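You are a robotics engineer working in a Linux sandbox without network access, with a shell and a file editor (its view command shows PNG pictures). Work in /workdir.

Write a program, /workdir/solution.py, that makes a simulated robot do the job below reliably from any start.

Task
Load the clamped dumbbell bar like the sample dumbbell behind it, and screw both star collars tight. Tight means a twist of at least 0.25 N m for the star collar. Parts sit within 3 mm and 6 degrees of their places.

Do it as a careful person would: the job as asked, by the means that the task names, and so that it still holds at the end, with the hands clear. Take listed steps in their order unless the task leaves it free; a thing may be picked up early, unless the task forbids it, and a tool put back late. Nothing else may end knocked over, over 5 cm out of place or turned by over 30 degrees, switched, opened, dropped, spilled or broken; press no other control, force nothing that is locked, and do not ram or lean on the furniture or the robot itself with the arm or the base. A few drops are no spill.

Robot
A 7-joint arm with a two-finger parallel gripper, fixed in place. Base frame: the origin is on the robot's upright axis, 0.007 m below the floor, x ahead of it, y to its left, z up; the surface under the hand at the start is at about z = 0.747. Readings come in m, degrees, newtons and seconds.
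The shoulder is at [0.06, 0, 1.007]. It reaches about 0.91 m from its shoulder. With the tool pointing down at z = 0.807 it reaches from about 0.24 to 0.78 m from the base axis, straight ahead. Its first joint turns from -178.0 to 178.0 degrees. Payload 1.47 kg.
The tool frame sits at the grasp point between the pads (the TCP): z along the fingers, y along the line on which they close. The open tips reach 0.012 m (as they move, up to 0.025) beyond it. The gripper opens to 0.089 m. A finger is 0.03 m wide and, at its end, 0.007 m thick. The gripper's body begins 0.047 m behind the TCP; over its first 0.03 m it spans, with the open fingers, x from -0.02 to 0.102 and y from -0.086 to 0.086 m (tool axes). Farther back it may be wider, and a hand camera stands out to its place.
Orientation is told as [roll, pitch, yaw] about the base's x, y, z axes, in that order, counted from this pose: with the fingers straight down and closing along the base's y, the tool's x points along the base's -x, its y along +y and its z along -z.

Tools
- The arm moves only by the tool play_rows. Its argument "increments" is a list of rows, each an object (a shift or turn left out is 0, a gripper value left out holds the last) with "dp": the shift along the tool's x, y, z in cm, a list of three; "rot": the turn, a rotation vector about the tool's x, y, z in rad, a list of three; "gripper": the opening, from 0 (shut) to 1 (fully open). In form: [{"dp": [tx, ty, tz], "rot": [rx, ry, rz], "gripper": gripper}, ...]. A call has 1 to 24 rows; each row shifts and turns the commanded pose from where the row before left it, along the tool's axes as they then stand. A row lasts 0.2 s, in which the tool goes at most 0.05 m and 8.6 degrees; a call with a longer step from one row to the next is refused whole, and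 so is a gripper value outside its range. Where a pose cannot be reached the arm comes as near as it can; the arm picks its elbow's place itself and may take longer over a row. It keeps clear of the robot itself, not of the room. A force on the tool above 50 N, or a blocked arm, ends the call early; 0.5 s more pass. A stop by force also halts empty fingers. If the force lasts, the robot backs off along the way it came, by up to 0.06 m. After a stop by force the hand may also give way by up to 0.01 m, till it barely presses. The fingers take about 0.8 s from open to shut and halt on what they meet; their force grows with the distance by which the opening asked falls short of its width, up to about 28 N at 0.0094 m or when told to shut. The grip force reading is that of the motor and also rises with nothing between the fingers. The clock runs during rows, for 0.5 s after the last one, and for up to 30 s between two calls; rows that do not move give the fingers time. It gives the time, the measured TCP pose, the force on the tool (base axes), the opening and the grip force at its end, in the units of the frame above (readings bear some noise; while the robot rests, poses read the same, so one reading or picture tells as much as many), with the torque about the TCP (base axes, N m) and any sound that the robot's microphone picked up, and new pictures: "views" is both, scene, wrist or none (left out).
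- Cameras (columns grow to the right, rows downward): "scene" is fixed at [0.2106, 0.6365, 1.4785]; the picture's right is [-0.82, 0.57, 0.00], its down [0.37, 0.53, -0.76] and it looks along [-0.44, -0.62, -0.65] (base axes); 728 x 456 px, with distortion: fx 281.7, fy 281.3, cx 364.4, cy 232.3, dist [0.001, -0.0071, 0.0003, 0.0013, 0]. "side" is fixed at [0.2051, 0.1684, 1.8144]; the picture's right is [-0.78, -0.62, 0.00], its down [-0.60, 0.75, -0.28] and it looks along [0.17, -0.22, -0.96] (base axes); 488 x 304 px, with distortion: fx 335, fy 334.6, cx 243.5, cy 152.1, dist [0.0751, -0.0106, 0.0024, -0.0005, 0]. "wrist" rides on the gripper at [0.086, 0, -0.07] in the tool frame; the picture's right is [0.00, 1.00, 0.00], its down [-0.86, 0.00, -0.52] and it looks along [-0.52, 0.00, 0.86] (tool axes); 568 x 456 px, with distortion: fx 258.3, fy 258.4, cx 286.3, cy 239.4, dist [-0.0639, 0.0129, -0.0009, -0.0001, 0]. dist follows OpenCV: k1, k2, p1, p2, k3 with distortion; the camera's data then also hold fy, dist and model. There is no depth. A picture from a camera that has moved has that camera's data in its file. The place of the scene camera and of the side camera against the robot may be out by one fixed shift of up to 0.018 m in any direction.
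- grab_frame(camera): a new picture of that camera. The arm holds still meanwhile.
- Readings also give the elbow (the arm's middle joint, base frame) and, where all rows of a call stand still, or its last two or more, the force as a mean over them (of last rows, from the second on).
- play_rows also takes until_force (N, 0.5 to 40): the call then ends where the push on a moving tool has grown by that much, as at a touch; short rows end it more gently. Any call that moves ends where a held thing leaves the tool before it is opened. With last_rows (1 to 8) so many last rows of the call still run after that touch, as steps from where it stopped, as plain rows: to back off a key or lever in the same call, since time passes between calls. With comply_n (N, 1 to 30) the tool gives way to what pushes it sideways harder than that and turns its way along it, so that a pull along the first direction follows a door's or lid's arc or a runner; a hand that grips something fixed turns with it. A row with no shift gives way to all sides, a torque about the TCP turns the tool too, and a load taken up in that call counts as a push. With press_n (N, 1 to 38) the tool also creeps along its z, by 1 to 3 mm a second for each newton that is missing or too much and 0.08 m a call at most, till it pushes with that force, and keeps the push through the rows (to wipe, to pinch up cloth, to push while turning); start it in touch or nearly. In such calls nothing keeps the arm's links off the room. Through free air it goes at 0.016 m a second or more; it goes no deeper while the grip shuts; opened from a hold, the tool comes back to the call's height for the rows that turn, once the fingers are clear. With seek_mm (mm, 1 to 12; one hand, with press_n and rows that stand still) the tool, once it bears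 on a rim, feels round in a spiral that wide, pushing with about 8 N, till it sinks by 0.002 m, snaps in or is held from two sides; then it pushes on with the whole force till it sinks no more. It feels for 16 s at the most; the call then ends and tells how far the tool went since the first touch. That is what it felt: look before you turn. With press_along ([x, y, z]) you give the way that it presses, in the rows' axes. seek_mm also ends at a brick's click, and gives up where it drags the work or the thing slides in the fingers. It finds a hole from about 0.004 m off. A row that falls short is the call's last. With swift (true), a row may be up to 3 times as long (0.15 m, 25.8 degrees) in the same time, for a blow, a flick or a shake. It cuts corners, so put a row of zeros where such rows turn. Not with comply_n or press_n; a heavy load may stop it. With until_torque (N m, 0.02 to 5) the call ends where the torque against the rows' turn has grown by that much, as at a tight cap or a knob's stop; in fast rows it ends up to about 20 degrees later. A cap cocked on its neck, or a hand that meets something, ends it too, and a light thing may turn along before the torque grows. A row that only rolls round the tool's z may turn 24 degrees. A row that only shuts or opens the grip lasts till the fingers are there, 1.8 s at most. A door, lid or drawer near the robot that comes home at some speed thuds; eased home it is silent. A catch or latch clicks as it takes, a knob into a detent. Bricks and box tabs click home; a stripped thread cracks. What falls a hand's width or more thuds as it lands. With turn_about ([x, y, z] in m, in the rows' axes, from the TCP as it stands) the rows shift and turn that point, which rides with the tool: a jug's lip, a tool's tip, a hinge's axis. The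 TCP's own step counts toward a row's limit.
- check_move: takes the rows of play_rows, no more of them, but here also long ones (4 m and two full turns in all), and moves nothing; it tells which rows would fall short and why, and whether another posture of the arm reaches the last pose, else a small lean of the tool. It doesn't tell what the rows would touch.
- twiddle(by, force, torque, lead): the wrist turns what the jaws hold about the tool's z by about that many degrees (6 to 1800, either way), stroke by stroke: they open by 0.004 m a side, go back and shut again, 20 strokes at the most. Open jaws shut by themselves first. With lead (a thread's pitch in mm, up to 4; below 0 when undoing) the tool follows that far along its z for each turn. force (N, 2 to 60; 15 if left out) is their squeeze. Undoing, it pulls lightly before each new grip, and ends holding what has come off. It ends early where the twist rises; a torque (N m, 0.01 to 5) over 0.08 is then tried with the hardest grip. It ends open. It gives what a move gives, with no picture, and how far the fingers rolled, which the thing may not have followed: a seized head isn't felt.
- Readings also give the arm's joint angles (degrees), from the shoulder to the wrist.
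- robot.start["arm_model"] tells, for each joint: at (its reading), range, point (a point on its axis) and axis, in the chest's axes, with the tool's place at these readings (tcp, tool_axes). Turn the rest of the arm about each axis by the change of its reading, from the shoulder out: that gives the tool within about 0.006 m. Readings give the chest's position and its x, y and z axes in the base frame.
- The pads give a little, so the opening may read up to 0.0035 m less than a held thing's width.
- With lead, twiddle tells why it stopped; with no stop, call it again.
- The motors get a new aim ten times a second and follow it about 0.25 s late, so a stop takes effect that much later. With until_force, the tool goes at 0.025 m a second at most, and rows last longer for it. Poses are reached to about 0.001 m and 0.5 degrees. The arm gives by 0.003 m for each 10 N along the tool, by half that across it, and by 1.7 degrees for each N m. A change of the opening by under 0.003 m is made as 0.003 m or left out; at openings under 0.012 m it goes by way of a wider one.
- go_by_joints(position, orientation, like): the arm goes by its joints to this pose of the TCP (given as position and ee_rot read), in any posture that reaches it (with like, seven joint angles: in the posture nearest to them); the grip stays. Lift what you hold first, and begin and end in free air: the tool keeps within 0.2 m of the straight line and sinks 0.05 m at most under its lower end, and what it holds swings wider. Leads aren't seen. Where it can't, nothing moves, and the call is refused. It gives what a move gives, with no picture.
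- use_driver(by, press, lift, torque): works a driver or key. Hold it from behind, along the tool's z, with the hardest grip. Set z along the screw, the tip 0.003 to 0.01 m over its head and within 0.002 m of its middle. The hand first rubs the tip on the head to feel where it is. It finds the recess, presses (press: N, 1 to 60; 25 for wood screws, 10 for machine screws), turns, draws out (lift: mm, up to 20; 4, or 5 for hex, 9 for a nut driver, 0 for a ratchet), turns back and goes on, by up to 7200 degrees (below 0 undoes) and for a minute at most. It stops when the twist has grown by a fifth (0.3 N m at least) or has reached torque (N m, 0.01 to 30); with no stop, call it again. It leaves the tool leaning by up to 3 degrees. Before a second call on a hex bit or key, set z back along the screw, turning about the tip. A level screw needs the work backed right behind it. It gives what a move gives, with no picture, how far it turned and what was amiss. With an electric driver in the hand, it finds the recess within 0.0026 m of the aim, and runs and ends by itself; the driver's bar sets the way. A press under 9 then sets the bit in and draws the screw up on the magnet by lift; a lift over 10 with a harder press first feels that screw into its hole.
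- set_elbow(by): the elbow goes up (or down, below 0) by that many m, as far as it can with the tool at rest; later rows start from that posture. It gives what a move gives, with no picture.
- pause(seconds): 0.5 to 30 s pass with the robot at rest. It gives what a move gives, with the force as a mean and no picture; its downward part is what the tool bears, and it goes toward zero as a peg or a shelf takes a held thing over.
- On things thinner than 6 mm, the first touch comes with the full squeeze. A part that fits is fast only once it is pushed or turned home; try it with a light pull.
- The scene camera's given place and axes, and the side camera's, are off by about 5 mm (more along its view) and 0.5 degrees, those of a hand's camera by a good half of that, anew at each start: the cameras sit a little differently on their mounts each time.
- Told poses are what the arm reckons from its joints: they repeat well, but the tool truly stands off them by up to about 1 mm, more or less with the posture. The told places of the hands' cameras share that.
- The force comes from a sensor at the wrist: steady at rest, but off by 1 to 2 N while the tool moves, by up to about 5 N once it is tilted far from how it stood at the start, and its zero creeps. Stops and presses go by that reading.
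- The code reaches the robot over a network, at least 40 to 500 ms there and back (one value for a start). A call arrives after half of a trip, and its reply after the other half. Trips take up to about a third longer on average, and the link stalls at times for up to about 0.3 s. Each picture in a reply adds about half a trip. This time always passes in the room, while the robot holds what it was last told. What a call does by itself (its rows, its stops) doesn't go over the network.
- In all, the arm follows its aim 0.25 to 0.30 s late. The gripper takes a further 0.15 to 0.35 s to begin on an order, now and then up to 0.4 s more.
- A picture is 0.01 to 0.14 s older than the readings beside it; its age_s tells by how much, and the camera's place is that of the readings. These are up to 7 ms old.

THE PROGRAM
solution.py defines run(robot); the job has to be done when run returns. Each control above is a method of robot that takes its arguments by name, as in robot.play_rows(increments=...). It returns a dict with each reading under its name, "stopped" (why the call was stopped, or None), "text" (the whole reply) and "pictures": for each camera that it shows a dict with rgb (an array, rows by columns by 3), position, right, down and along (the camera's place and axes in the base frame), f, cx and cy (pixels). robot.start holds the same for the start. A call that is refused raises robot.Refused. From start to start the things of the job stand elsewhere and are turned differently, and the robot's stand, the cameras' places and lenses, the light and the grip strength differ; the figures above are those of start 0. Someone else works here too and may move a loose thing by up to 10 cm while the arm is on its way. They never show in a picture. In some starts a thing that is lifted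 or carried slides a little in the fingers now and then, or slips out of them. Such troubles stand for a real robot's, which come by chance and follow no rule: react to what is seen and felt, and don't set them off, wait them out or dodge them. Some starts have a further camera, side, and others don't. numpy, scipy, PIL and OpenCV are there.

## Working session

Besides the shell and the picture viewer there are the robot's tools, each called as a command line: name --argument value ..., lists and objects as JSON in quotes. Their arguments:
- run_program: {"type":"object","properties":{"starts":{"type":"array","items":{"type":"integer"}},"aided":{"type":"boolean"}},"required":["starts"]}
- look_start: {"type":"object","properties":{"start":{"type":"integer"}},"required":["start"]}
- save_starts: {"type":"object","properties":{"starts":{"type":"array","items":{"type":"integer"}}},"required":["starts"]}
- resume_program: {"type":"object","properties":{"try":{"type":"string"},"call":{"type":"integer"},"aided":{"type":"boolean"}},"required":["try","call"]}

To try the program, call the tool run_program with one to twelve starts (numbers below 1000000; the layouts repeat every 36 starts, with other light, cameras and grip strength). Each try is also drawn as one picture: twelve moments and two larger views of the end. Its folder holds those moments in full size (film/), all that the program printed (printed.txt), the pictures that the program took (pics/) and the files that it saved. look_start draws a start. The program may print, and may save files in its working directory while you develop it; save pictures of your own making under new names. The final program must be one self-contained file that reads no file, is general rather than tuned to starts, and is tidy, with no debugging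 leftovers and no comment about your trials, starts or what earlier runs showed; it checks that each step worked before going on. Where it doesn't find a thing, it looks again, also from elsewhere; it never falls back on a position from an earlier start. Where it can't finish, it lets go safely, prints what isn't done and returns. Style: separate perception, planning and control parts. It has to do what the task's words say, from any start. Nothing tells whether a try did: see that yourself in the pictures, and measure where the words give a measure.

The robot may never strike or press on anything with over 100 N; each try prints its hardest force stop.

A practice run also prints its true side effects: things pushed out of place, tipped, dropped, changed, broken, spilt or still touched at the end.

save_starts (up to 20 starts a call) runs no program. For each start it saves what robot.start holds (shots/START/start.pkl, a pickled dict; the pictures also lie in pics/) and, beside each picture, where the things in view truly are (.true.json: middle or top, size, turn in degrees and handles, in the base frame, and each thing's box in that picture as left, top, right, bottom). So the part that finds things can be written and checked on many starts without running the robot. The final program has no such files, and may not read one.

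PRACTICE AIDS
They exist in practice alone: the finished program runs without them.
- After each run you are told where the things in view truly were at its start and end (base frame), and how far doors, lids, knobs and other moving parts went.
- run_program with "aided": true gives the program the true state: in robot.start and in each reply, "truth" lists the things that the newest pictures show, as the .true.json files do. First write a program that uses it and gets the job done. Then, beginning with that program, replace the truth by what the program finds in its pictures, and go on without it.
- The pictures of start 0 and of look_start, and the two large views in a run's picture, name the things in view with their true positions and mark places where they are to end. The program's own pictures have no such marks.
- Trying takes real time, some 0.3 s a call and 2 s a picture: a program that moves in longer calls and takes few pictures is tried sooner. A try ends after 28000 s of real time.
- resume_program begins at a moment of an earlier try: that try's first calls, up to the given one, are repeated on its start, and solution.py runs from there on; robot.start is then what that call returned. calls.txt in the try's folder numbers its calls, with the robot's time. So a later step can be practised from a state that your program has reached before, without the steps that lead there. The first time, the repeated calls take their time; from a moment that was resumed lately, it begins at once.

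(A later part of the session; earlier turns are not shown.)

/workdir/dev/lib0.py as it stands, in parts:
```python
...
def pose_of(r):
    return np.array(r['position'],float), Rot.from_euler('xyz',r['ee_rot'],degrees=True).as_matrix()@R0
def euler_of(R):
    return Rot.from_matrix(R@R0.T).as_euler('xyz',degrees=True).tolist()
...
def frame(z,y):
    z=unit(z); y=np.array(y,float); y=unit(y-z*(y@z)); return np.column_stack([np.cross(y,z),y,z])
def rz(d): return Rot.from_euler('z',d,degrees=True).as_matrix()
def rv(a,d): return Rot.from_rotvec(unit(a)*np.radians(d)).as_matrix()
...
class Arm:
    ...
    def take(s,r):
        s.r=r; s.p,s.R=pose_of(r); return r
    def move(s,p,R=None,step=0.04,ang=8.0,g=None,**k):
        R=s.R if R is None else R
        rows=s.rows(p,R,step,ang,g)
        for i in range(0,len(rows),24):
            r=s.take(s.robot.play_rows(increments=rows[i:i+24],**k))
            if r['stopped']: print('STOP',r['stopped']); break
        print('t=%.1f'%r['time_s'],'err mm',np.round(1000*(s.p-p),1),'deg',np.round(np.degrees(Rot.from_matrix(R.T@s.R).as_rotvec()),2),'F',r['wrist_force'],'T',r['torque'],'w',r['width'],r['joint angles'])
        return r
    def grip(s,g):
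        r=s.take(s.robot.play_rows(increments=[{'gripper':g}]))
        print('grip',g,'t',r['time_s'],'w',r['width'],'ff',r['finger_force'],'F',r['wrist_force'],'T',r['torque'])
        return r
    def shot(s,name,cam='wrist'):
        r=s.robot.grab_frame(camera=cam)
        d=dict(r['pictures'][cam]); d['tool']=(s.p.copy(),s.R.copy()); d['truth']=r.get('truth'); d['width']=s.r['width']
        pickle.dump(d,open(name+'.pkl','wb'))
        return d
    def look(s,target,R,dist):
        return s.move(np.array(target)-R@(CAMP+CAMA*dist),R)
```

run_program --starts '[23]' --aided true

```text
start 23: the program ran to its end; ended at 19 s after 15 calls; force stops 0; side effects: none; picture: runs/004_start23/film.png
truly, at the start (base frame, m): red weight plate middle [0.225, 0.42, 0.795], turned 43.0 degrees; red weight plate middle [0.135, 0.516, 0.795], turned 43.0 degrees; blue weight plate middle [0.285, 0.356, 0.785], turned 43.0 degrees; blue weight plate middle [0.165, 0.484, 0.785], turned 43.0 degrees; yellow weight plate middle [0.255, 0.388, 0.777], turned 43.0 degrees; red weight plate middle [0.398, 0.189, 0.795], turned 53.0 degrees; red weight plate middle [0.504, 0.11, 0.795], turned 53.0 degrees; blue weight plate middle [0.363, 0.215, 0.785], turned 53.0 degrees; blue weight plate middle [0.469, 0.136, 0.785], turned 53.0 degrees; yellow weight plate middle [0.54, 0.084, 0.777], turned 53.0 degrees; star collar middle [0.195, 0.452, 0.776], turned -46.0 degrees; star collar middle [0.434, 0.163, 0.776], turned -35.0 degrees; sample dumbbell middle [0.599, 0.35, 0.787], turned -54.0 degrees; slotted plate holder middle [0.21, 0.436, 0.753], turned -47.0 degrees; slotted plate holder middle [0.451, 0.149, 0.753], turned -37.0 degrees
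truly, at the end (base frame, m): red weight plate middle [0.225, 0.42, 0.795], turned 43.0 degrees; red weight plate middle [0.135, 0.516, 0.795], turned 43.0 degrees; blue weight plate middle [0.285, 0.356, 0.785], turned 43.0 degrees; blue weight plate middle [0.165, 0.484, 0.785], turned 43.0 degrees; yellow weight plate middle [0.255, 0.388, 0.777], turned 43.0 degrees; red weight plate middle [0.398, 0.189, 0.795], turned 53.0 degrees; red weight plate middle [0.504, 0.11, 0.795], turned 53.0 degrees; blue weight plate middle [0.363, 0.215, 0.785], turned 53.0 degrees; blue weight plate middle [0.469, 0.136, 0.785], turned 53.0 degrees; yellow weight plate middle [0.54, 0.084, 0.777], turned 53.0 degrees; star collar middle [0.195, 0.452, 0.776], turned -46.0 degrees; star collar middle [0.434, 0.163, 0.776], turned -35.0 degrees; slotted plate holder middle [0.451, 0.149, 0.753], turned -37.0 degrees; sample dumbbell middle [0.599, 0.35, 0.787], turned -54.0 degrees; slotted plate holder middle [0.21, 0.436, 0.753], turned -47.0 degrees; sample sign middle [0.774, 0.454, 0.821], turned -55.0 degrees
90, 'foot_top_z': [0.743, 0.826]}, {'name': 'yellow weight plate', 'centre': [0.54, 0.084, 0.777], 'size': [0.058, 0.058, 0.008], 'yaw': 53.0, 'tilt': 90, 'foot_top_z': [0.744, 0.809]}, {'name': 'star collar', 'centre': [0.195, 0.452, 0.776], 'size': [0.056, 0.05, 0.018], 'yaw': -46.0, 'tilt': 90, 'foot_top_z': [0.748, 0.804]}, {'name': 'star collar', 'centre': [0.434, 0.163, 0.776], 'size': [0.056, 0.05, 0.018], 'yaw': -35.0, 'tilt': 90, 'foot_top_z': [0.748, 0.804]}, {'name': 'sample dumbbell', 'centre': [0.599, 0.35, 0.787], 'size': [0.288, 0.094, 0.094], 'yaw': -54.0, 'tilt': 0, 'foot_top_z': [0.74, 0.834]}, {'name': 'slotted plate holder', 'centre': [0.21, 0.436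, 0.753], 'size': [0.264, 0.091, 0.025], 'yaw': -47.0, 'tilt': 0, 'foot_top_z': [0.74, 0.765]}, {'name': 'slotted plate holder', 'centre': [0.451, 0.149, 0.753], 'size': [0.264, 0.091, 0.025], 'yaw': -37.0, 'tilt': 0, 'foot_top_z': [0.74, 0.765]}]
['Refused', 'start']
t=3.5 err mm [-0.2  0.8  0.4] deg [-0.1 -0.2 -0.3] F [0.0, 0.5, 0.2] T [-0.06, 0.01, -0.01] w 0.0888 [-35.5, 47.7, 109.4, 102.6, -44.5, 95.1, -143.4]
t=5.9 err mm [-18.5 -16.8  -2.8] deg [ 0.08 -7.2   0.47] F [0.0, 0.0, 0.2] T [0.02, -0.01, -0.01] w 0.0888 [26.0, 55.9, 68.8, 27.4, -48.9, 133.1, -162.3]
t=8.4 err mm [-0.3  0.2  0.6] deg [-0.23  0.2   0.19] F [-0.4, 0.3, 0.2] T [-0.04, -0.02, -0.02] w 0.0888 [-56.0, 64.4, 123.6, 135.5, -63.5, 79.0, -130.6]
time_s: 8.4
position: [0.368, 0.2825, 1.0101]
ee_rot: [0.3, -19.8, 39.8]
wrist_force: [-0.4, 0.3, 0.2]
torque: [-0.04, -0.02, -0.02]
width: 0.0888
finger_force: 0.0
joint angles: [-56.0, 64.4, 123.6, 135.5, -63.5, 79.0, -130.6]
elbow: [0.237, -0.184, 1.16]
joints allow a turn about the tool's z of: [350.0, -50.0]
chest position: [-0.0003, 0.0, 1.007]
chest axes: [[1.0, -0.0001, 0.0], [0.0001, 1.0, 0.0], [0.0, 0.0, 1.0]]
t=11.1 err mm [-7.7 -0.9  1.6] deg [-0.   -1.3  -0.39] F [0.4, 0.2, -0.1] T [-0.02, 0.03, -0.01] w 0.0888 [24.6, 65.4, 68.1, 18.4, -60.1, 120.3, -173.3]
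t=13.7 err mm [ 0.1 -0.1  0.1] deg [0.2  0.2  0.17] F [0.2, -0.2, 0.1] T [0.03, 0.02, -0.03] w 0.0888 [-24.6, 59.8, 94.3, 88.7, -52.0, 123.7, -163.8]
t=15.6 err mm [ 0.5 -0.1 -1.1] deg [-0.15  0.1  -0.09] F [-0.1, -0.2, 0.3] T [0.04, -0.02, -0.02] w 0.0888 [-26.1, 66.8, 89.0, 96.5, -57.7, 115.3, -161.7]
t=18.2 err mm [-0.3  0.3  0.6] deg [-0.  -0.3 -0.2] F [0.0, -0.1, 0.0] T [0.02, 0.0, 0.0] w 0.0352 [-59.6, 76.7, 105.1, 131.3, -70.2, 92.0, -159.4]
dict_keys(['stopped', 'text', 'taken', 'truth', 'pictures']) taken
```

View /workdir/runs/003_start23/pics/000_wrist.png

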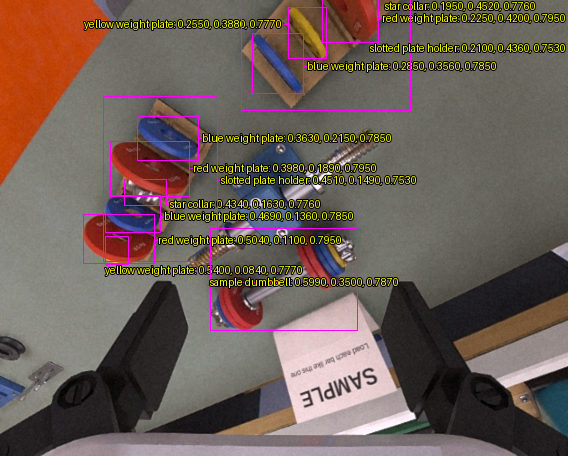

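```bash
cd /workdir; ls -R runs/004_start23 | head -60; cat runs/004_start23/calls.txt | cut -c1-200; cat > dev/show.py <<'E'
import sys,pickle,cv2,numpy as np
out=sys.argv[1]; sc=float(sys.argv[2]); cols=int(sys.argv[3]); ims=[]
for f in sys.argv[4:]:
    crop=None
    if ':' in f: f,c=f.split(':'); crop=list(map(int,c.split(',')))
    im=pickle.load(open(f,'rb'))['rgb'][:,:,::-1] if f.endswith('pkl') else cv2.imread(f)
    if crop: im=im[crop[1]:crop[3],crop[0]:crop[2]]
    im=cv2.resize(im,None,fx=sc,fy=sc,interpolation=cv2.INTER_CUBIC if sc>1 else cv2.INTER_AREA)
    cv2.putText(im,'/'.join(f.split('/')[-2:]),(3,14),0,0.45,(0,255,255),1)
    ims.append(im)
h=max(i.shape[0] for i in ims); w=max(i.shape[1] for i in ims)
ims=[cv2.copyMakeBorder(i,0,h-i.shape[0],0,w-i.shape[1],0) for i in ims]
while len(ims)%cols: ims.append(np.zeros_like(ims[0]))
cv2.imwrite(out,np.vstack([np.hstack(ims[i:i+cols]) for i in range(0,len(ims),cols)]))
E
D=runs/004_start23; python3 dev/show.py tmp/a.png 1.5 2 $(find $D -name 'bar?.pkl' | sort) $(find $D -name sample.pkl);  python3 dev/show.py tmp/b.png 1.5 2 $(find $D -name 'h?.pkl'|sort)
```

```text
runs/004_start23:
bar0.pkl
bar1.pkl
bar2.pkl
calls.txt
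film
film.png
h1.pkl
h2.pkl
h3.pkl
pics
printed.txt
sample.pkl
solution.py

runs/004_start23/film:
00_0s.png
01_0s.png
02_6s.png
03_6s.png
04_11s.png
05_11s.png
06_18s.png
07_18s.png
08_19s.png
09_19s.png
10_19s.png
11_19s.png

runs/004_start23/pics:
000_scene.json
000_scene.png
000_side.json
000_side.png
000_wrist.json
000_wrist.png
002_wrist.json
002_wrist.png
005_wrist.json
005_wrist.png
007_wrist.json
007_wrist.png
010_wrist.json
010_wrist.png
012_wrist.json
012_wrist.png
014_wrist.json
014_wrist.png
017_wrist.json
017_wrist.png
018_scene.json
018_scene.png
1 3.5 s play_rows
2 3.7 s grab_frame
3 5.9 s play_rows
4 6.2 s grab_frame
5 8.4 s play_rows
6 8.7 s grab_frame
7 11.1 s play_rows
8 11.4 s grab_frame
9 13.7 s play_rows
10 14.0 s grab_frame
11 15.6 s play_rows
12 15.9 s grab_frame
13 18.2 s play_rows
14 18.5 s grab_frame
15 18.9 s grab_frame
```

View /workdir/tmp/a.png

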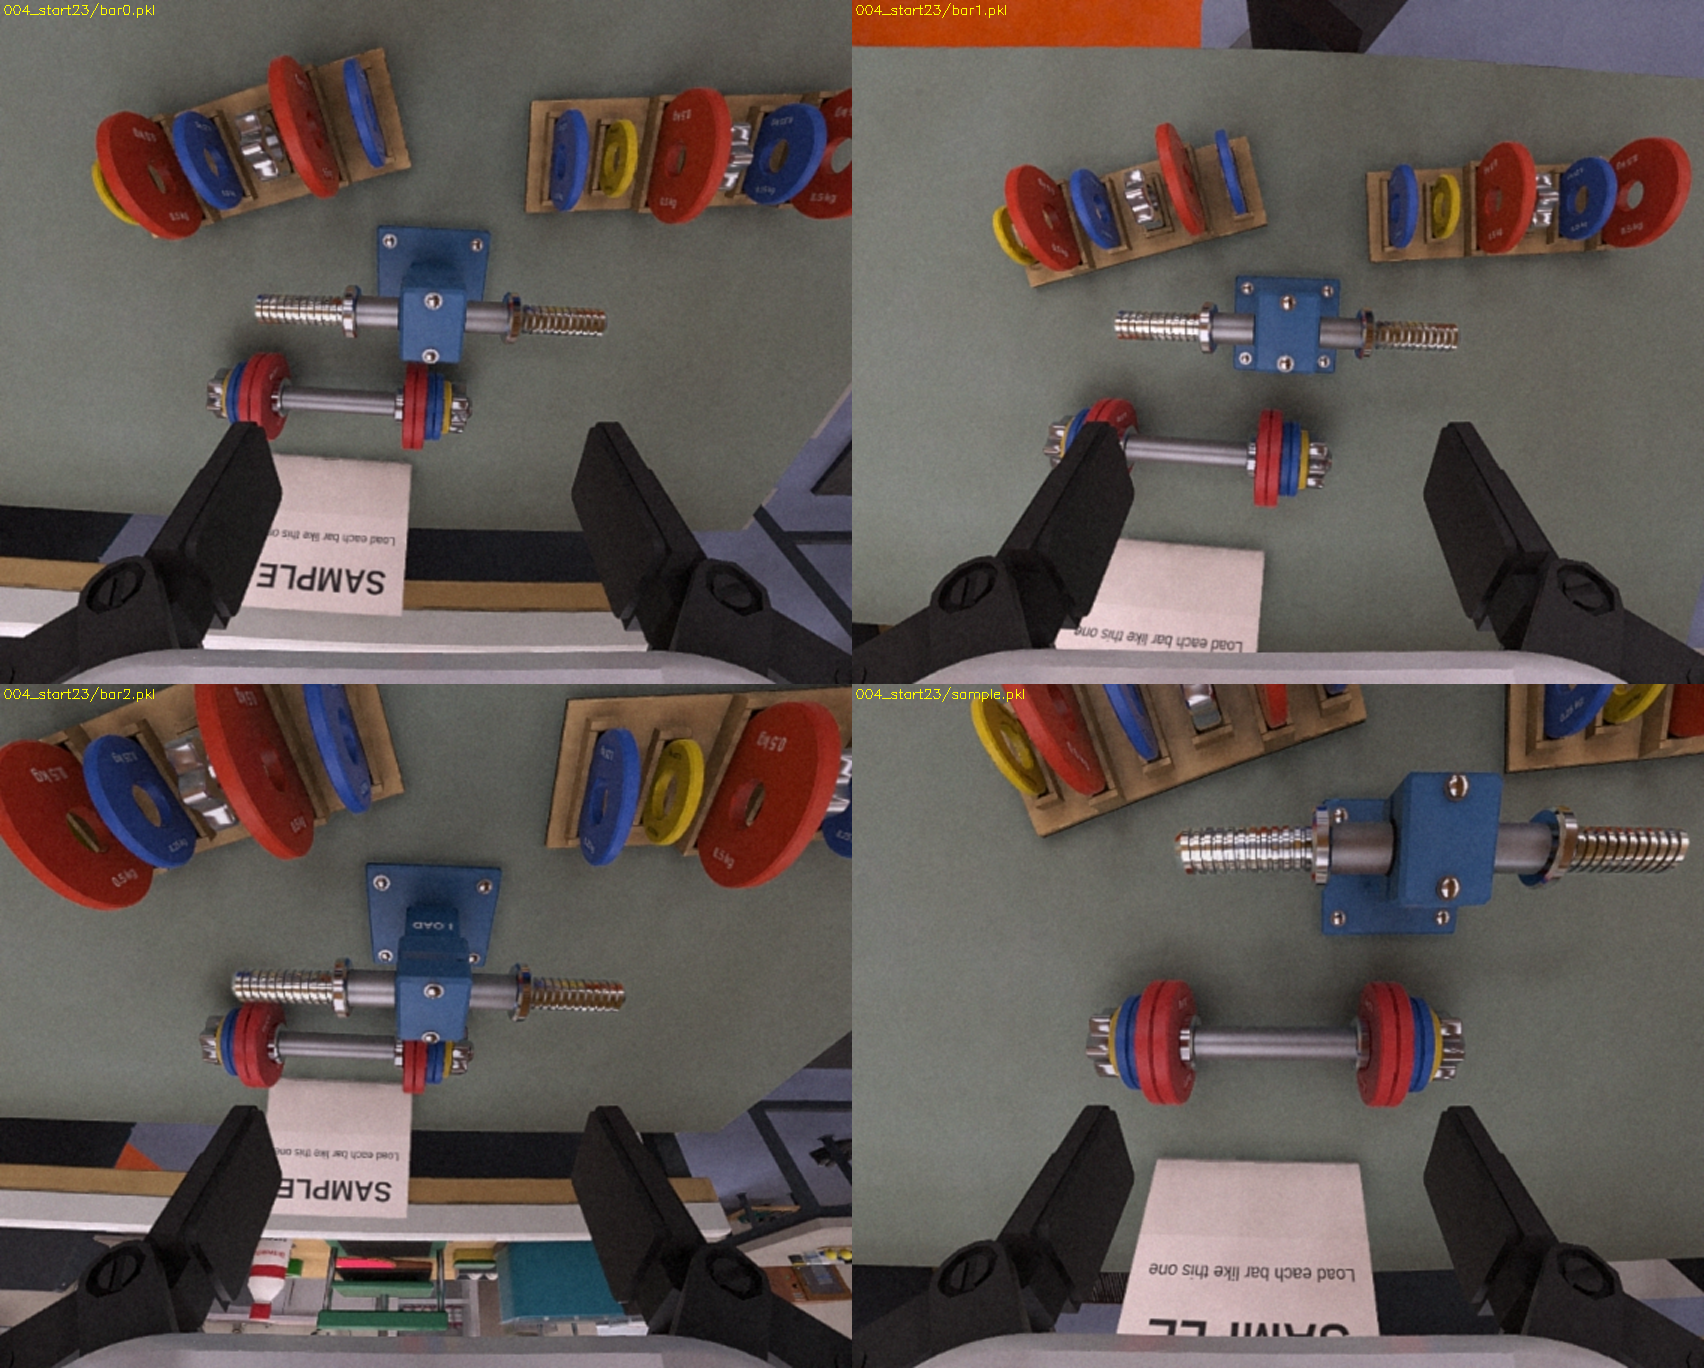

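View /workdir/tmp/b.png

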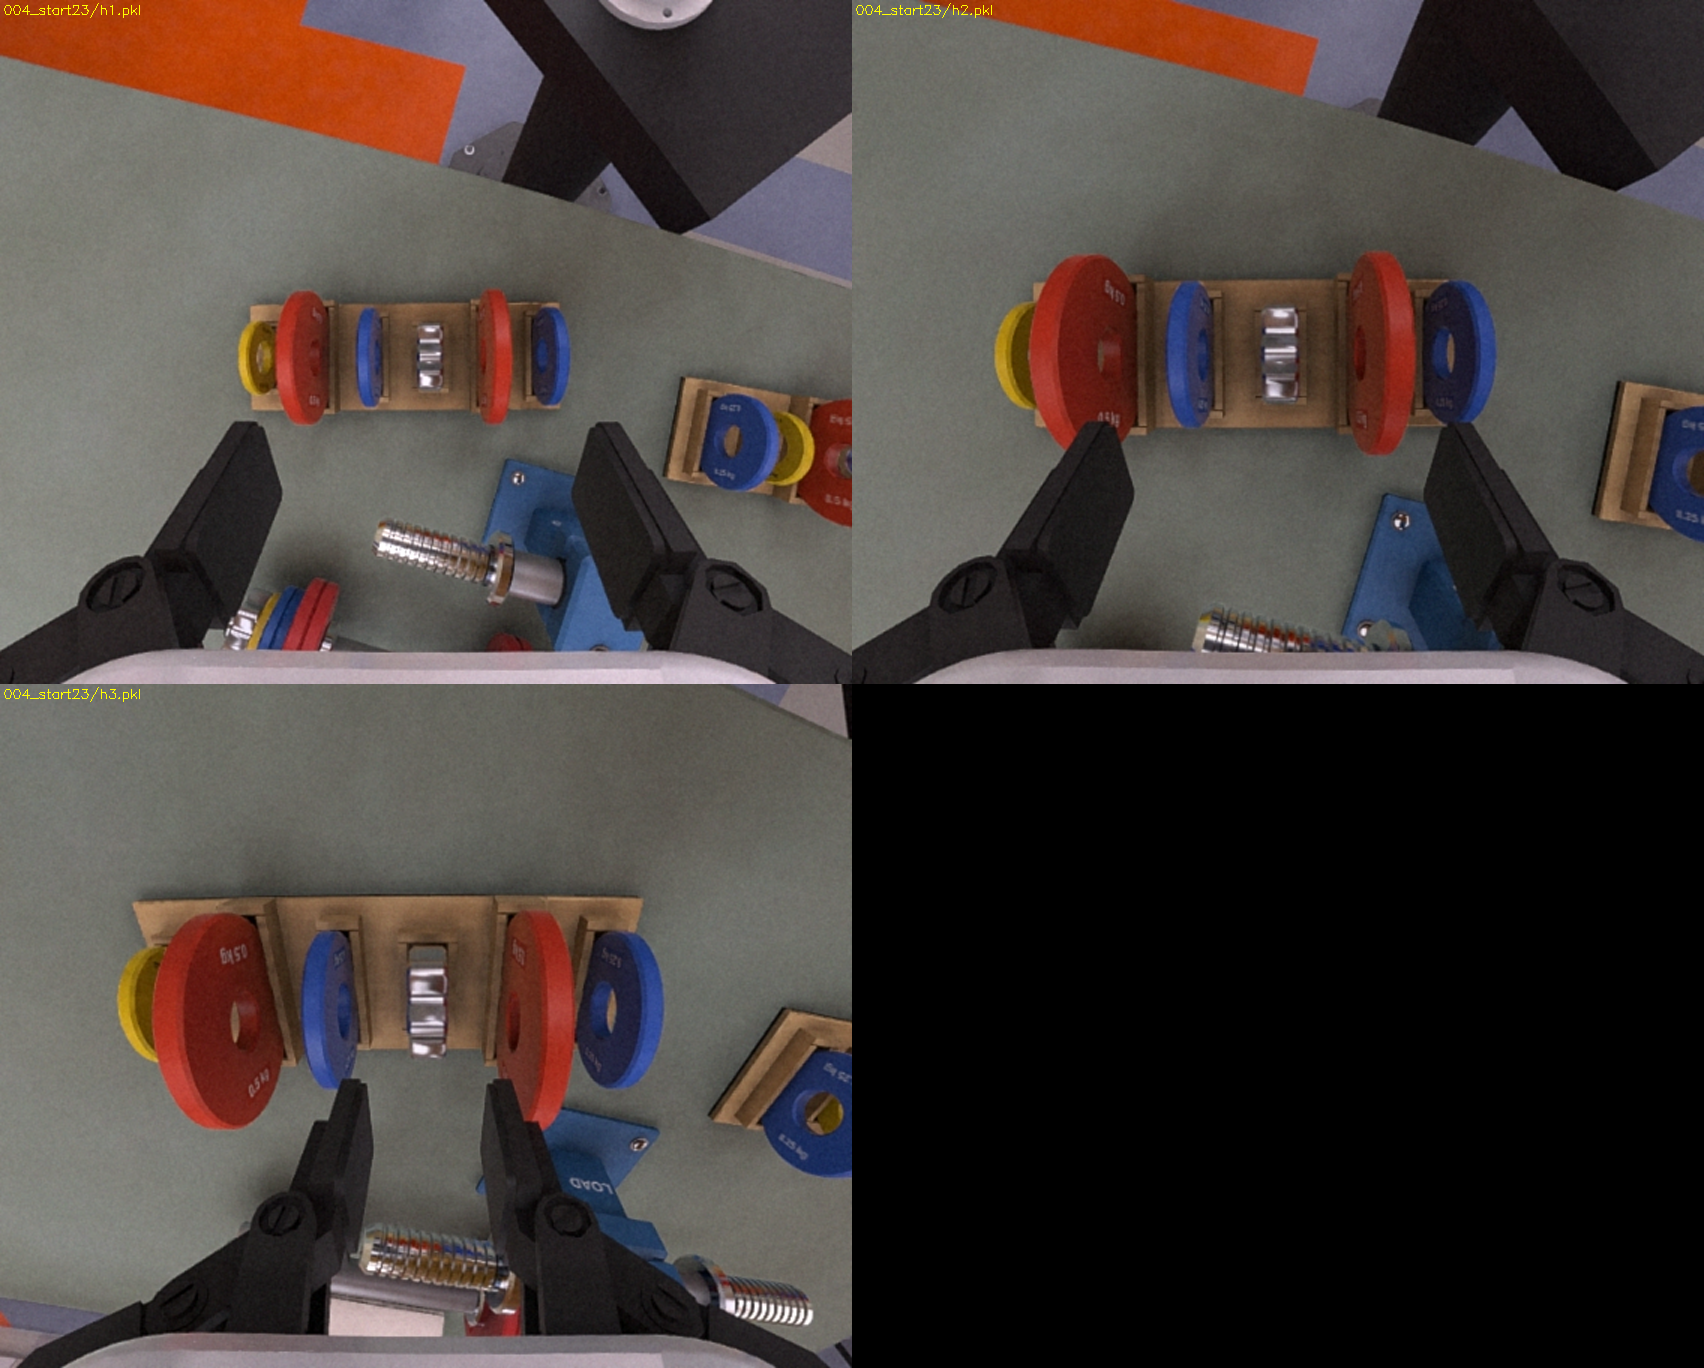

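```bash
cd /workdir; D=runs/004_start23; python3 dev/show.py tmp/a.png 4 1 $D/sample.pkl:140,40,568,300;  python3 dev/show.py tmp/b.png 5 1 $D/bar1.pkl:120,170,420,345 $D/bar2.pkl:130,110,430,270
```

```text
(no output)
```

View /workdir/tmp/a.png

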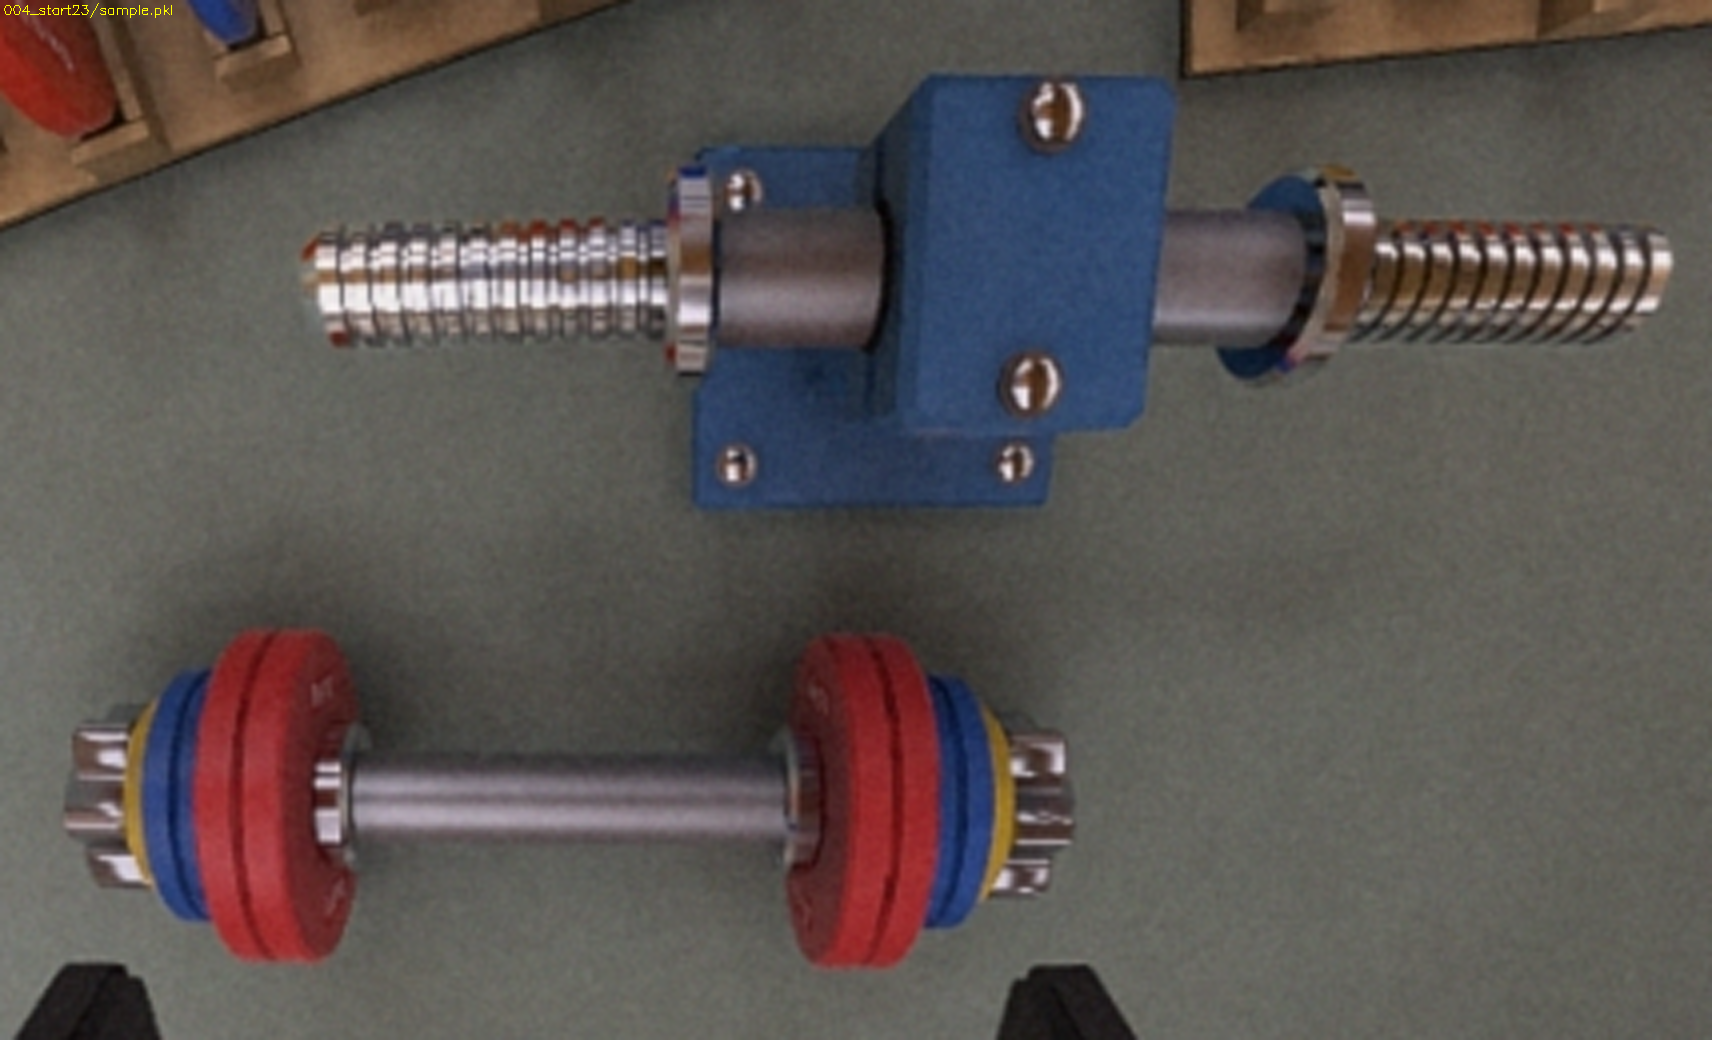

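View /workdir/tmp/b.png

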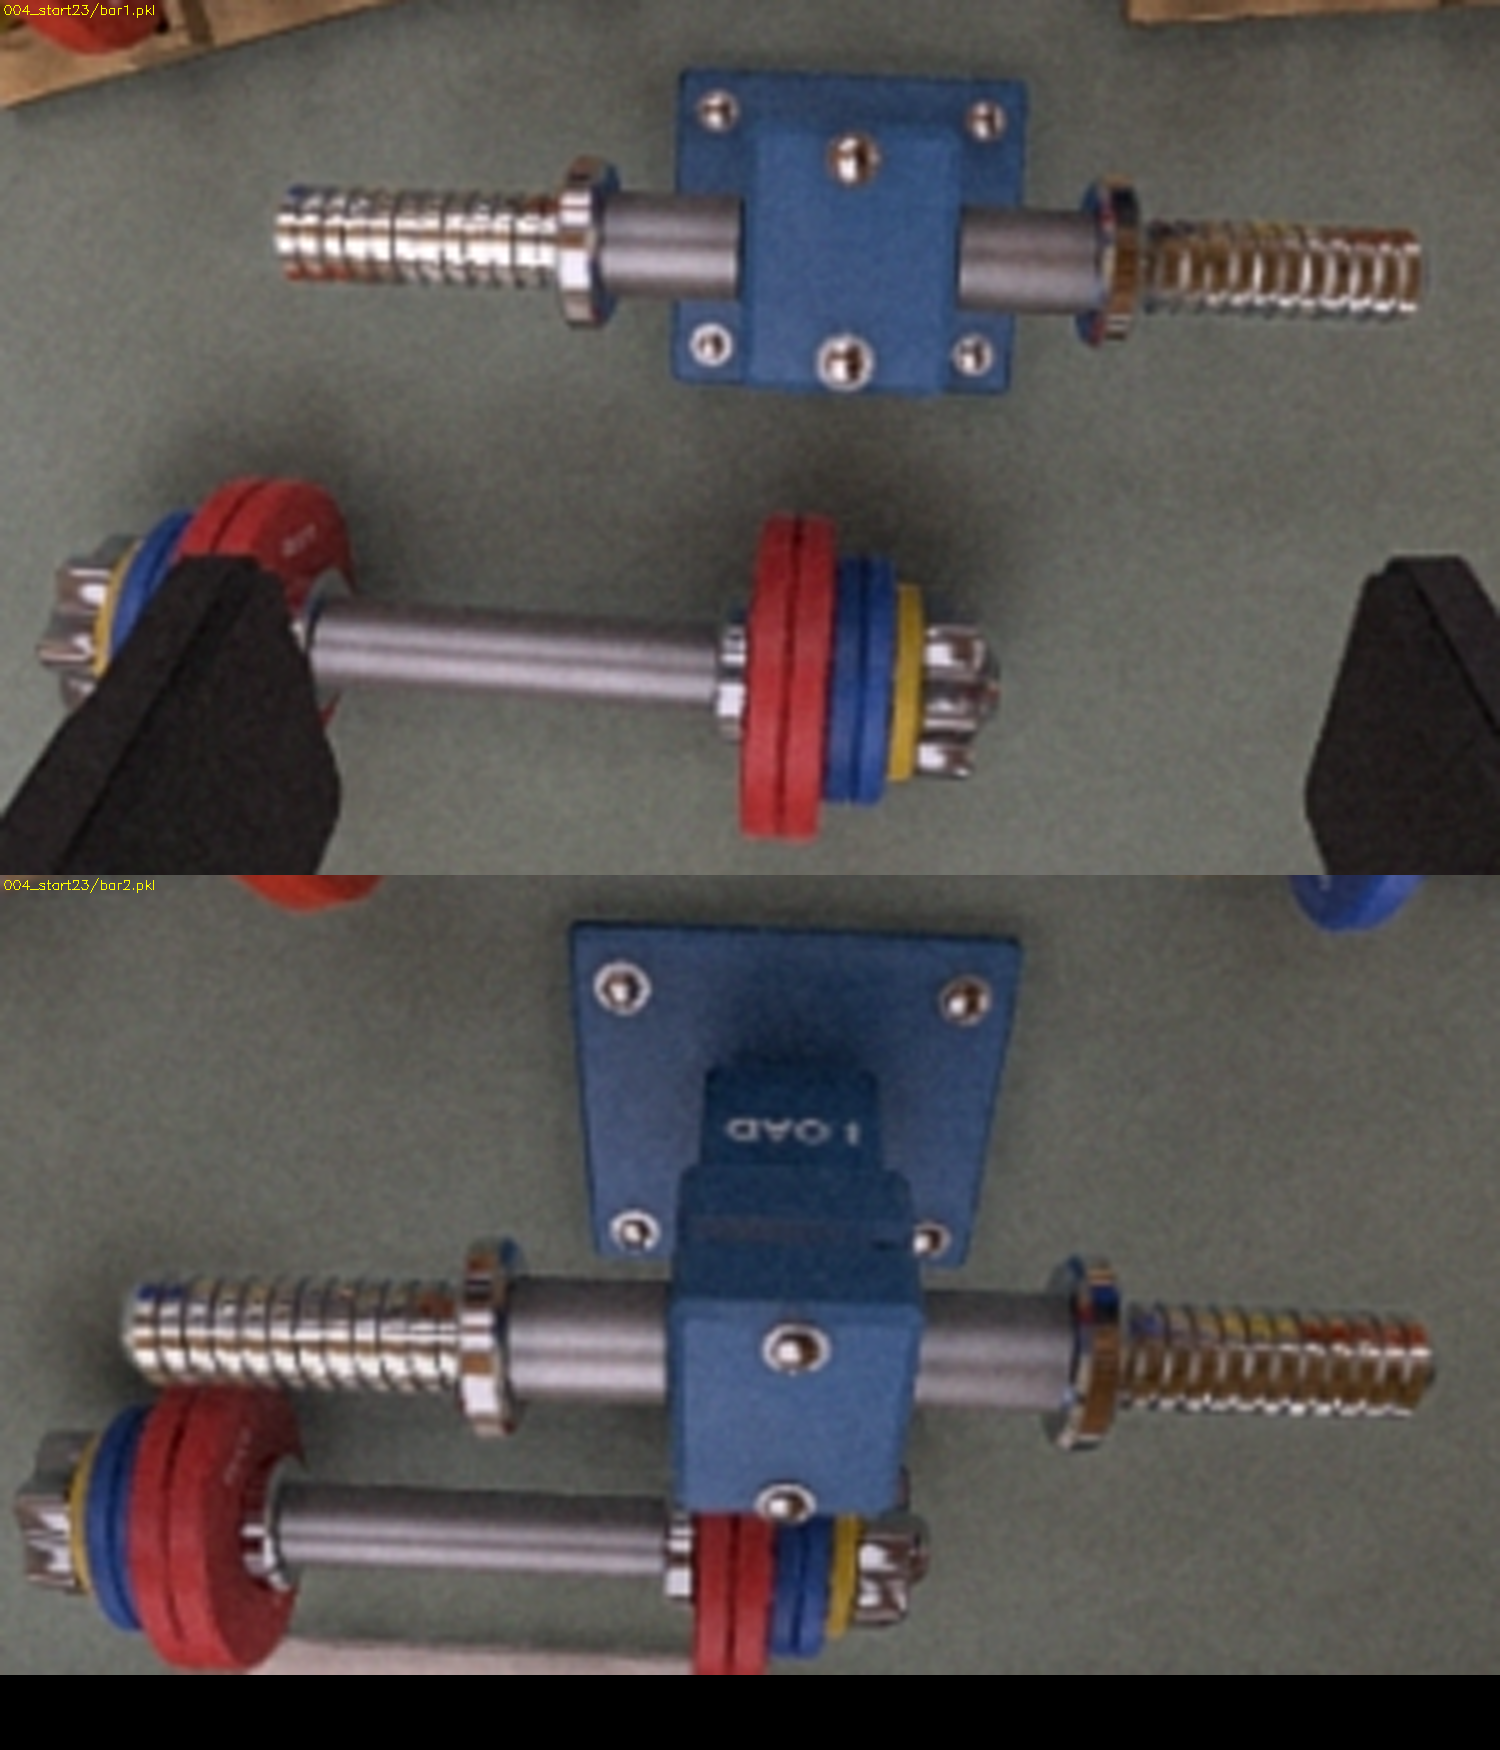

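```bash
cd /workdir; cat > dev/cam.py <<'E'
import numpy as np, cv2, pickle
def load(f): return pickle.load(open(f,'rb'))
def K(d): return np.array([[d['f'],0,d['cx']],[0,d.get('fy',d['f']),d['cy']],[0,0,1.]])
def RC(d): return np.column_stack([d['right'],d['down'],d['along']])
def ray(d,uv):
    n=cv2.undistortPoints(np.array(uv,float).reshape(-1,1,2),K(d),np.array(d['dist'],float)).reshape(-1,2)
    v=np.c_[n,np.ones(len(n))]@RC(d).T
    return v/np.linalg.norm(v,axis=1,keepdims=True)
def proj(d,P):
    Q=(np.array(P,float).reshape(-1,3)-d['position'])@RC(d)
    return cv2.projectPoints(Q,np.zeros(3),np.zeros(3),K(d),np.array(d['dist'],float))[0].reshape(-1,2)
def tri(obs):
    A=np.zeros((3,3));b=np.zeros(3)
    for d,uv in obs:
        v=ray(d,uv)[0];M=np.eye(3)-np.outer(v,v);A+=M;b+=M@d['position']
    p=np.linalg.solve(A,b)
    return p,[np.round(proj(d,p)[0]-uv,1).tolist() for d,uv in obs]
E
cat > tmp/t.py <<'E'
import sys; sys.path.insert(0,'dev')
from cam import *
D='runs/004_start23/'
s,b1,b2=[load(D+n+'.pkl') for n in ['sample','bar1','bar2']]
S=lambda x,y:(s,np.array([140+(x+.5)/4-.5,40+(y+.5)/4-.5]))
B1=lambda x,y:(b1,np.array([120+(x+.5)/5-.5,170+(y+.5)/5-.5]))
B2=lambda x,y:(b2,np.array([130+(x+.5)/5-.5,110+(y-875+.5)/5-.5]))
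P={}
for n,o in dict(topN=[S(1052,116),B1(853,158),B2(796,1349)],topF=[S(1032,384),B1(845,362),B2(785,1503)],
  bNL=[S(741,189),B1(717,110),B2(622,987)],bFL=[S(735,465),B1(711,344),B2(634,1231)],bFR=[S(1014,463),B1(972,355),B2(926,1240)],bNR=[B1(985,120),B2(965,1001)],
  tipL=[S(302,288),B1(272,232),B2(122,1332)],cNL=[S(697,147),B1(681,68),B2(571,922)],cFL=[S(693,507),B1(671,381),B2(594,1254)],cFR=[S(1047,503),B1(1009,394),B2(966,1266)],
  ringL=[S(693,270),B1(587,241),B2(490,1337)],ringR=[S(1297,275),B1(1110,260),B2(1083,1353)],
  hNL=[S(928,77),B1(755,128),B2(680,1300)],hNR=[S(1168,80),B1(955,136),B2(912,1306)],hFL=[S(912,432),B1(748,387),B2(680,1510)]).items():
    P[n],e=tri(o); print(n,P[n].round(4),e)
c=(P['topN']+P['topF'])/2
u=P['ringR']-P['ringL'];u[2]=0;u/=np.linalg.norm(u);v=np.cross([0,0,1],u)
print(c,np.degrees(np.arctan2(u[1],u[0])))
for n,p in P.items(): print(n,np.round(1000*np.array([(p-c)@u,(p-c)@v,p[2]-0.740]),1))
for d in (s,b1,b2):
    p,R=d['tool']; print(R.T@(d['position']-p), (R.T@RC(d)).round(4).tolist())
E
python3 tmp/t.py; python3 - <<'E'
import pickle,numpy as np,sys
sys.path.insert(0,'/workdir/dev')
from lib0 import *
from cam import *
for i in range(0,36,2):
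    s=pickle.load(open(f'/workdir/shots/{i}/start.pkl','rb')); d=s['pictures']['wrist']; p,R=pose_of(s)
    print(i,(R.T@(d['position']-p)).round(4),(R.T@d['along']).round(3),(R.T@d['right']).round(3),d['f'],d['fy'],d['cx'],d['cy'],d['dist'])
E
```

```text
topN [0.4208 0.3284 0.8616] [[-0.3, 0.8], [0.2, -0.6], [-0.1, 0.3]]
topF [0.4583 0.3572 0.8614] [[-0.6, 1.0], [0.2, -0.8], [0.0, 0.4]]
bNL [0.4353 0.2864 0.7504] [[0.3, 1.1], [0.2, -0.9], [-0.5, 0.3]]
bFL [0.4951 0.3318 0.7487] [[0.2, 0.6], [0.1, -0.5], [-0.3, 0.1]]
bFR [0.4437 0.3991 0.7489] [[-0.3, 0.6], [0.2, -0.6], [-0.0, 0.3]]
bNR [0.3847 0.3542 0.7481] [[0.1, -0.0], [-0.2, 0.0]]
tipL [0.529  0.2256 0.8363] [[0.0, 0.9], [-0.2, -0.8], [0.4, 0.3]]
cNL [0.4324 0.2689 0.7442] [[0.2, 1.0], [0.3, -0.8], [-0.6, 0.3]]
cFL [0.5129 0.3294 0.7444] [[-0.2, 0.9], [0.4, -0.9], [-0.3, 0.3]]
cFR [0.4454 0.4174 0.7447] [[-0.1, 1.0], [0.3, -0.9], [-0.3, 0.3]]
ringL [0.4781 0.2901 0.8374] [[-1.4, 1.2], [0.6, -1.2], [0.5, 0.8]]
ringR [0.3985 0.3949 0.8364] [[-1.1, 0.7], [0.3, -0.7], [0.2, 0.6]]
hNL [0.4289 0.3061 0.8571] [[-0.9, 2.0], [0.5, -1.5], [-0.1, 0.9]]
hNR [0.4011 0.3426 0.8567] [[-1.1, 2.0], [-0.2, -1.5], [0.7, 0.9]]
hFL [0.4787 0.3439 0.8577] [[-1.5, 0.1], [0.2, -0.4], [0.8, 0.6]]
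[0.43951592 0.34283153 0.8615235 ] 127.24394785608538
topN [-1.000e-01  2.360e+01  1.216e+02]
topF [ 1.000e-01 -2.360e+01  1.214e+02]
bNL [-42.4  37.6  10.4]
bFL [-42.4 -37.6   8.7]
bFR [ 42.3 -37.4   8.9]
bNR [42.2 36.7  8.1]
tipL [-147.5   -0.3   96.3]
cNL [-54.5  50.3   4.2]
cFL [-55.1 -50.3   4.4]
cFR [ 55.8 -49.9   4.7]
ringL [-65.3   1.2  97.4]
ringR [66.3  1.2 96.4]
hNL [-22.9  30.7 117.1]
hNR [ 23.   30.7 116.7]
hFL [-22.8 -31.8 117.7]
[ 0.08550837 -0.00034228 -0.07024765] [[-0.0017, -0.8566, -0.516], [1.0, 0.0019, -0.0066], [0.0067, -0.516, 0.8566]]
[ 0.08545849 -0.00133599 -0.07081089] [[-0.0003, -0.8552, -0.5182], [1.0, -0.0002, -0.0005], [0.0004, -0.5182, 0.8552]]
[ 0.08571449 -0.00183041 -0.07051337] [[-0.0, -0.8567, -0.5159], [1.0, -0.0003, 0.0005], [-0.0006, -0.5158, 0.8567]]
0 [ 0.0852 -0.001  -0.0706] [-0.518 -0.001  0.855] [-0.002  1.    -0.   ] 258.3 258.4 286.3 239.4 [-0.0639  0.0129 -0.0009 -0.0001  0.    ]
2 [ 0.0855 -0.001  -0.0709] [-0.517  0.001  0.856] [ 0.001  1.    -0.001] 258.3 258.4 286.3 239.4 [-0.0639  0.0129 -0.0009 -0.0001  0.    ]
4 [ 0.0854 -0.0012 -0.0706] [-0.518  0.     0.855] [ 0.  1. -0.] 258.3 258.4 286.3 239.4 [-0.0639  0.0129 -0.0009 -0.0001  0.    ]
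6 [ 0.0858 -0.0012 -0.0705] [-0.518  0.     0.856] [-0.     1.    -0.001] 258.3 258.4 286.3 239.4 [-0.0639  0.0129 -0.0009 -0.0001  0.    ]
8 [ 0.0854 -0.0013 -0.0708] [-0.518  0.001  0.855] [ 0.     1.    -0.001] 258.3 258.4 286.3 239.4 [-0.0639  0.0129 -0.0009 -0.0001  0.    ]
10 [ 0.0855 -0.001  -0.0704] [-0.518  0.     0.856] [0.001 1.    0.   ] 258.3 258.4 286.3 239.4 [-0.0639  0.0129 -0.0009 -0.0001  0.    ]
12 [ 0.0853 -0.0008 -0.0707] [-0.517 -0.002  0.856] [-0.001  1.     0.002] 258.3 258.4 286.3 239.4 [-0.0639  0.0129 -0.0009 -0.0001  0.    ]
14 [ 0.0852 -0.001  -0.0707] [-0.518 -0.001  0.855] [-0.001  1.     0.001] 258.3 258.4 286.3 239.4 [-0.0639  0.0129 -0.0009 -0.0001  0.    ]
16 [ 0.0858 -0.001  -0.0706] [-0.518  0.001  0.855] [ 0.001  1.    -0.001] 258.3 258.4 286.3 239.4 [-0.0639  0.0129 -0.0009 -0.0001  0.    ]
18 [ 0.0854 -0.001  -0.0709] [-0.516  0.     0.857] [0.001 1.    0.   ] 258.3 258.4 286.3 239.4 [-0.0639  0.0129 -0.0009 -0.0001  0.    ]
20 [ 0.0854 -0.0009 -0.0709] [-0.517 -0.001  0.856] [-0.002  1.    -0.   ] 258.3 258.4 286.3 239.4 [-0.0639  0.0129 -0.0009 -0.0001  0.    ]
22 [ 0.0857 -0.001  -0.0704] [-0.517 -0.     0.856] [0.001 1.    0.001] 258.3 258.4 286.3 239.4 [-0.0639  0.0129 -0.0009 -0.0001  0.    ]
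24 [ 0.0855 -0.001  -0.0709] [-0.518  0.001  0.855] [-0.     1.    -0.001] 258.3 258.4 286.3 239.4 [-0.0639  0.0129 -0.0009 -0.0001  0.    ]
26 [ 0.0839 -0.0008 -0.0686] [-0.517 -0.001  0.856] [-0.     1.     0.001] 258.3 258.4 286.3 239.4 [-0.0639  0.0129 -0.0009 -0.0001  0.    ]
28 [ 0.0856 -0.0008 -0.0707] [-0.517  0.001  0.856] [-0.     1.    -0.002] 258.3 258.4 286.3 239.4 [-0.0639  0.0129 -0.0009 -0.0001  0.    ]
30 [ 0.0855 -0.0009 -0.0707] [-0.517 -0.001  0.856] [-0.     1.     0.001] 258.3 258.4 286.3 239.4 [-0.0639  0.0129 -0.0009 -0.0001  0.    ]
32 [ 0.0856 -0.0012 -0.0705] [-0.517  0.     0.856] [0.001 1.    0.   ] 258.3 258.4 286.3 239.4 [-0.0639  0.0129 -0.0009 -0.0001  0.    ]
34 [ 0.0854 -0.001  -0.0707] [-0.517  0.001  0.856] [-0.     1.    -0.002] 258.3 258.4 286.3 239.4 [-0.0639  0.0129 -0.0009 -0.0001  0.    ]
```

```bash
cd /workdir; cat >> dev/lib0.py <<'E'
    def pause(s,t=0.5,tag=''):
        r=s.take(s.robot.pause(seconds=t)); print('pause',tag,'t',r['time_s'],r['position'],r['ee_rot'],'F',r['wrist_force'],'T',r['torque'],'w',r['width'],r['finger_force']); return r
    def touch(s,d,f=3,step=0.002,**k):
        rows=s.rows(s.p+np.array(d),s.R,step)
        r=s.take(s.robot.play_rows(increments=rows[:24],until_force=f,**k)); print('touch',r['stopped'],r['position'],r['wrist_force'])
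        return r
UP=np.array([0,0,1.])
E
cat > dev/e2.py <<'E'
def run(robot):
    a=Arm(robot)
    c=np.array([0.4388,0.3425,0.8368]); u=rz(127.2)@[1,0,0]; out=rz(37.2)@[1,0,0]
    Rf=frame(-UP,-u)
    print(Rf[:,0],out)
    r=a.take(robot.go_by_joints(position=(c-0.1*out+0.2*UP).tolist(),orientation=euler_of(Rf),like=[40,0,0,100,0,80,0])); print(r['text'])
    for i,(yaw,tilt,d) in enumerate([(0,31,0.25),(0,0,0.25),(0,60,0.25),(80,15,0.25),(-80,15,0.25)]):
        R=rz(yaw)@rv(u,-tilt)@Rf
        a.look(c,R,d); a.pause(); a.shot('bar%d'%i)
    Rx=frame(-UP,out)
    print('camera side',Rx[:,0]@u)
    a.move(c+0.115*u+0.1*UP,Rx,g=0.5)
    a.pause(); a.pause()
    a.move(c+0.115*u+0.012*UP,Rx)
    a.pause()
    a.grip(0); a.pause(tag='bar grip'); a.shot('grip')
    r=a.take(robot.play_rows(increments=[{},{},{}])); print(r['text'])
    a.grip(0.5); a.pause()
    a.move(c+0.115*u+0.05*UP,Rx); a.grip(0); a.pause()
    r=a.touch(-0.025*UP); print(r['text']); a.pause(tag='top')
    for k in range(3):
        a.take(robot.play_rows(increments=[{'dp':[0,0,0.1]}])); a.pause()
    a.move(c+0.115*u+0.06*UP,Rx)
    a.move(c+0.18*u+0.06*UP,Rx)
    a.move(c+0.18*u+0.0*UP,Rx); a.pause()
    a.touch(-0.035*u); a.pause(tag='tip')
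    for k in range(2):
        a.take(robot.play_rows(increments=[{'dp':(-0.1*a.R.T@u).tolist()}])); a.pause()
    a.move(c+0.19*u,Rx)
    a.move(c+0.18*u+0.03*UP,Rx); a.pause()
    a.touch(-0.04*u); a.pause(tag='tip high')
    a.move(c+0.20*u+0.03*UP,Rx)
    a.move(c+0.22*u-0.055*UP,Rx); a.pause()
    a.touch(-0.03*UP); a.pause(tag='table shut')
    for g in (0.13,0.35,0.56,0.75):
        a.move(c+0.22*u-0.062*UP,Rx); a.grip(g); a.pause(); a.shot('fing%d'%(g*100))
        a.touch(-0.03*UP); a.pause(tag='table %f'%g)
    a.move(c+0.22*u+0.1*UP,Rx)
E
cat dev/lib0.py dev/e2.py > solution.py
```

```text
(no output)
```

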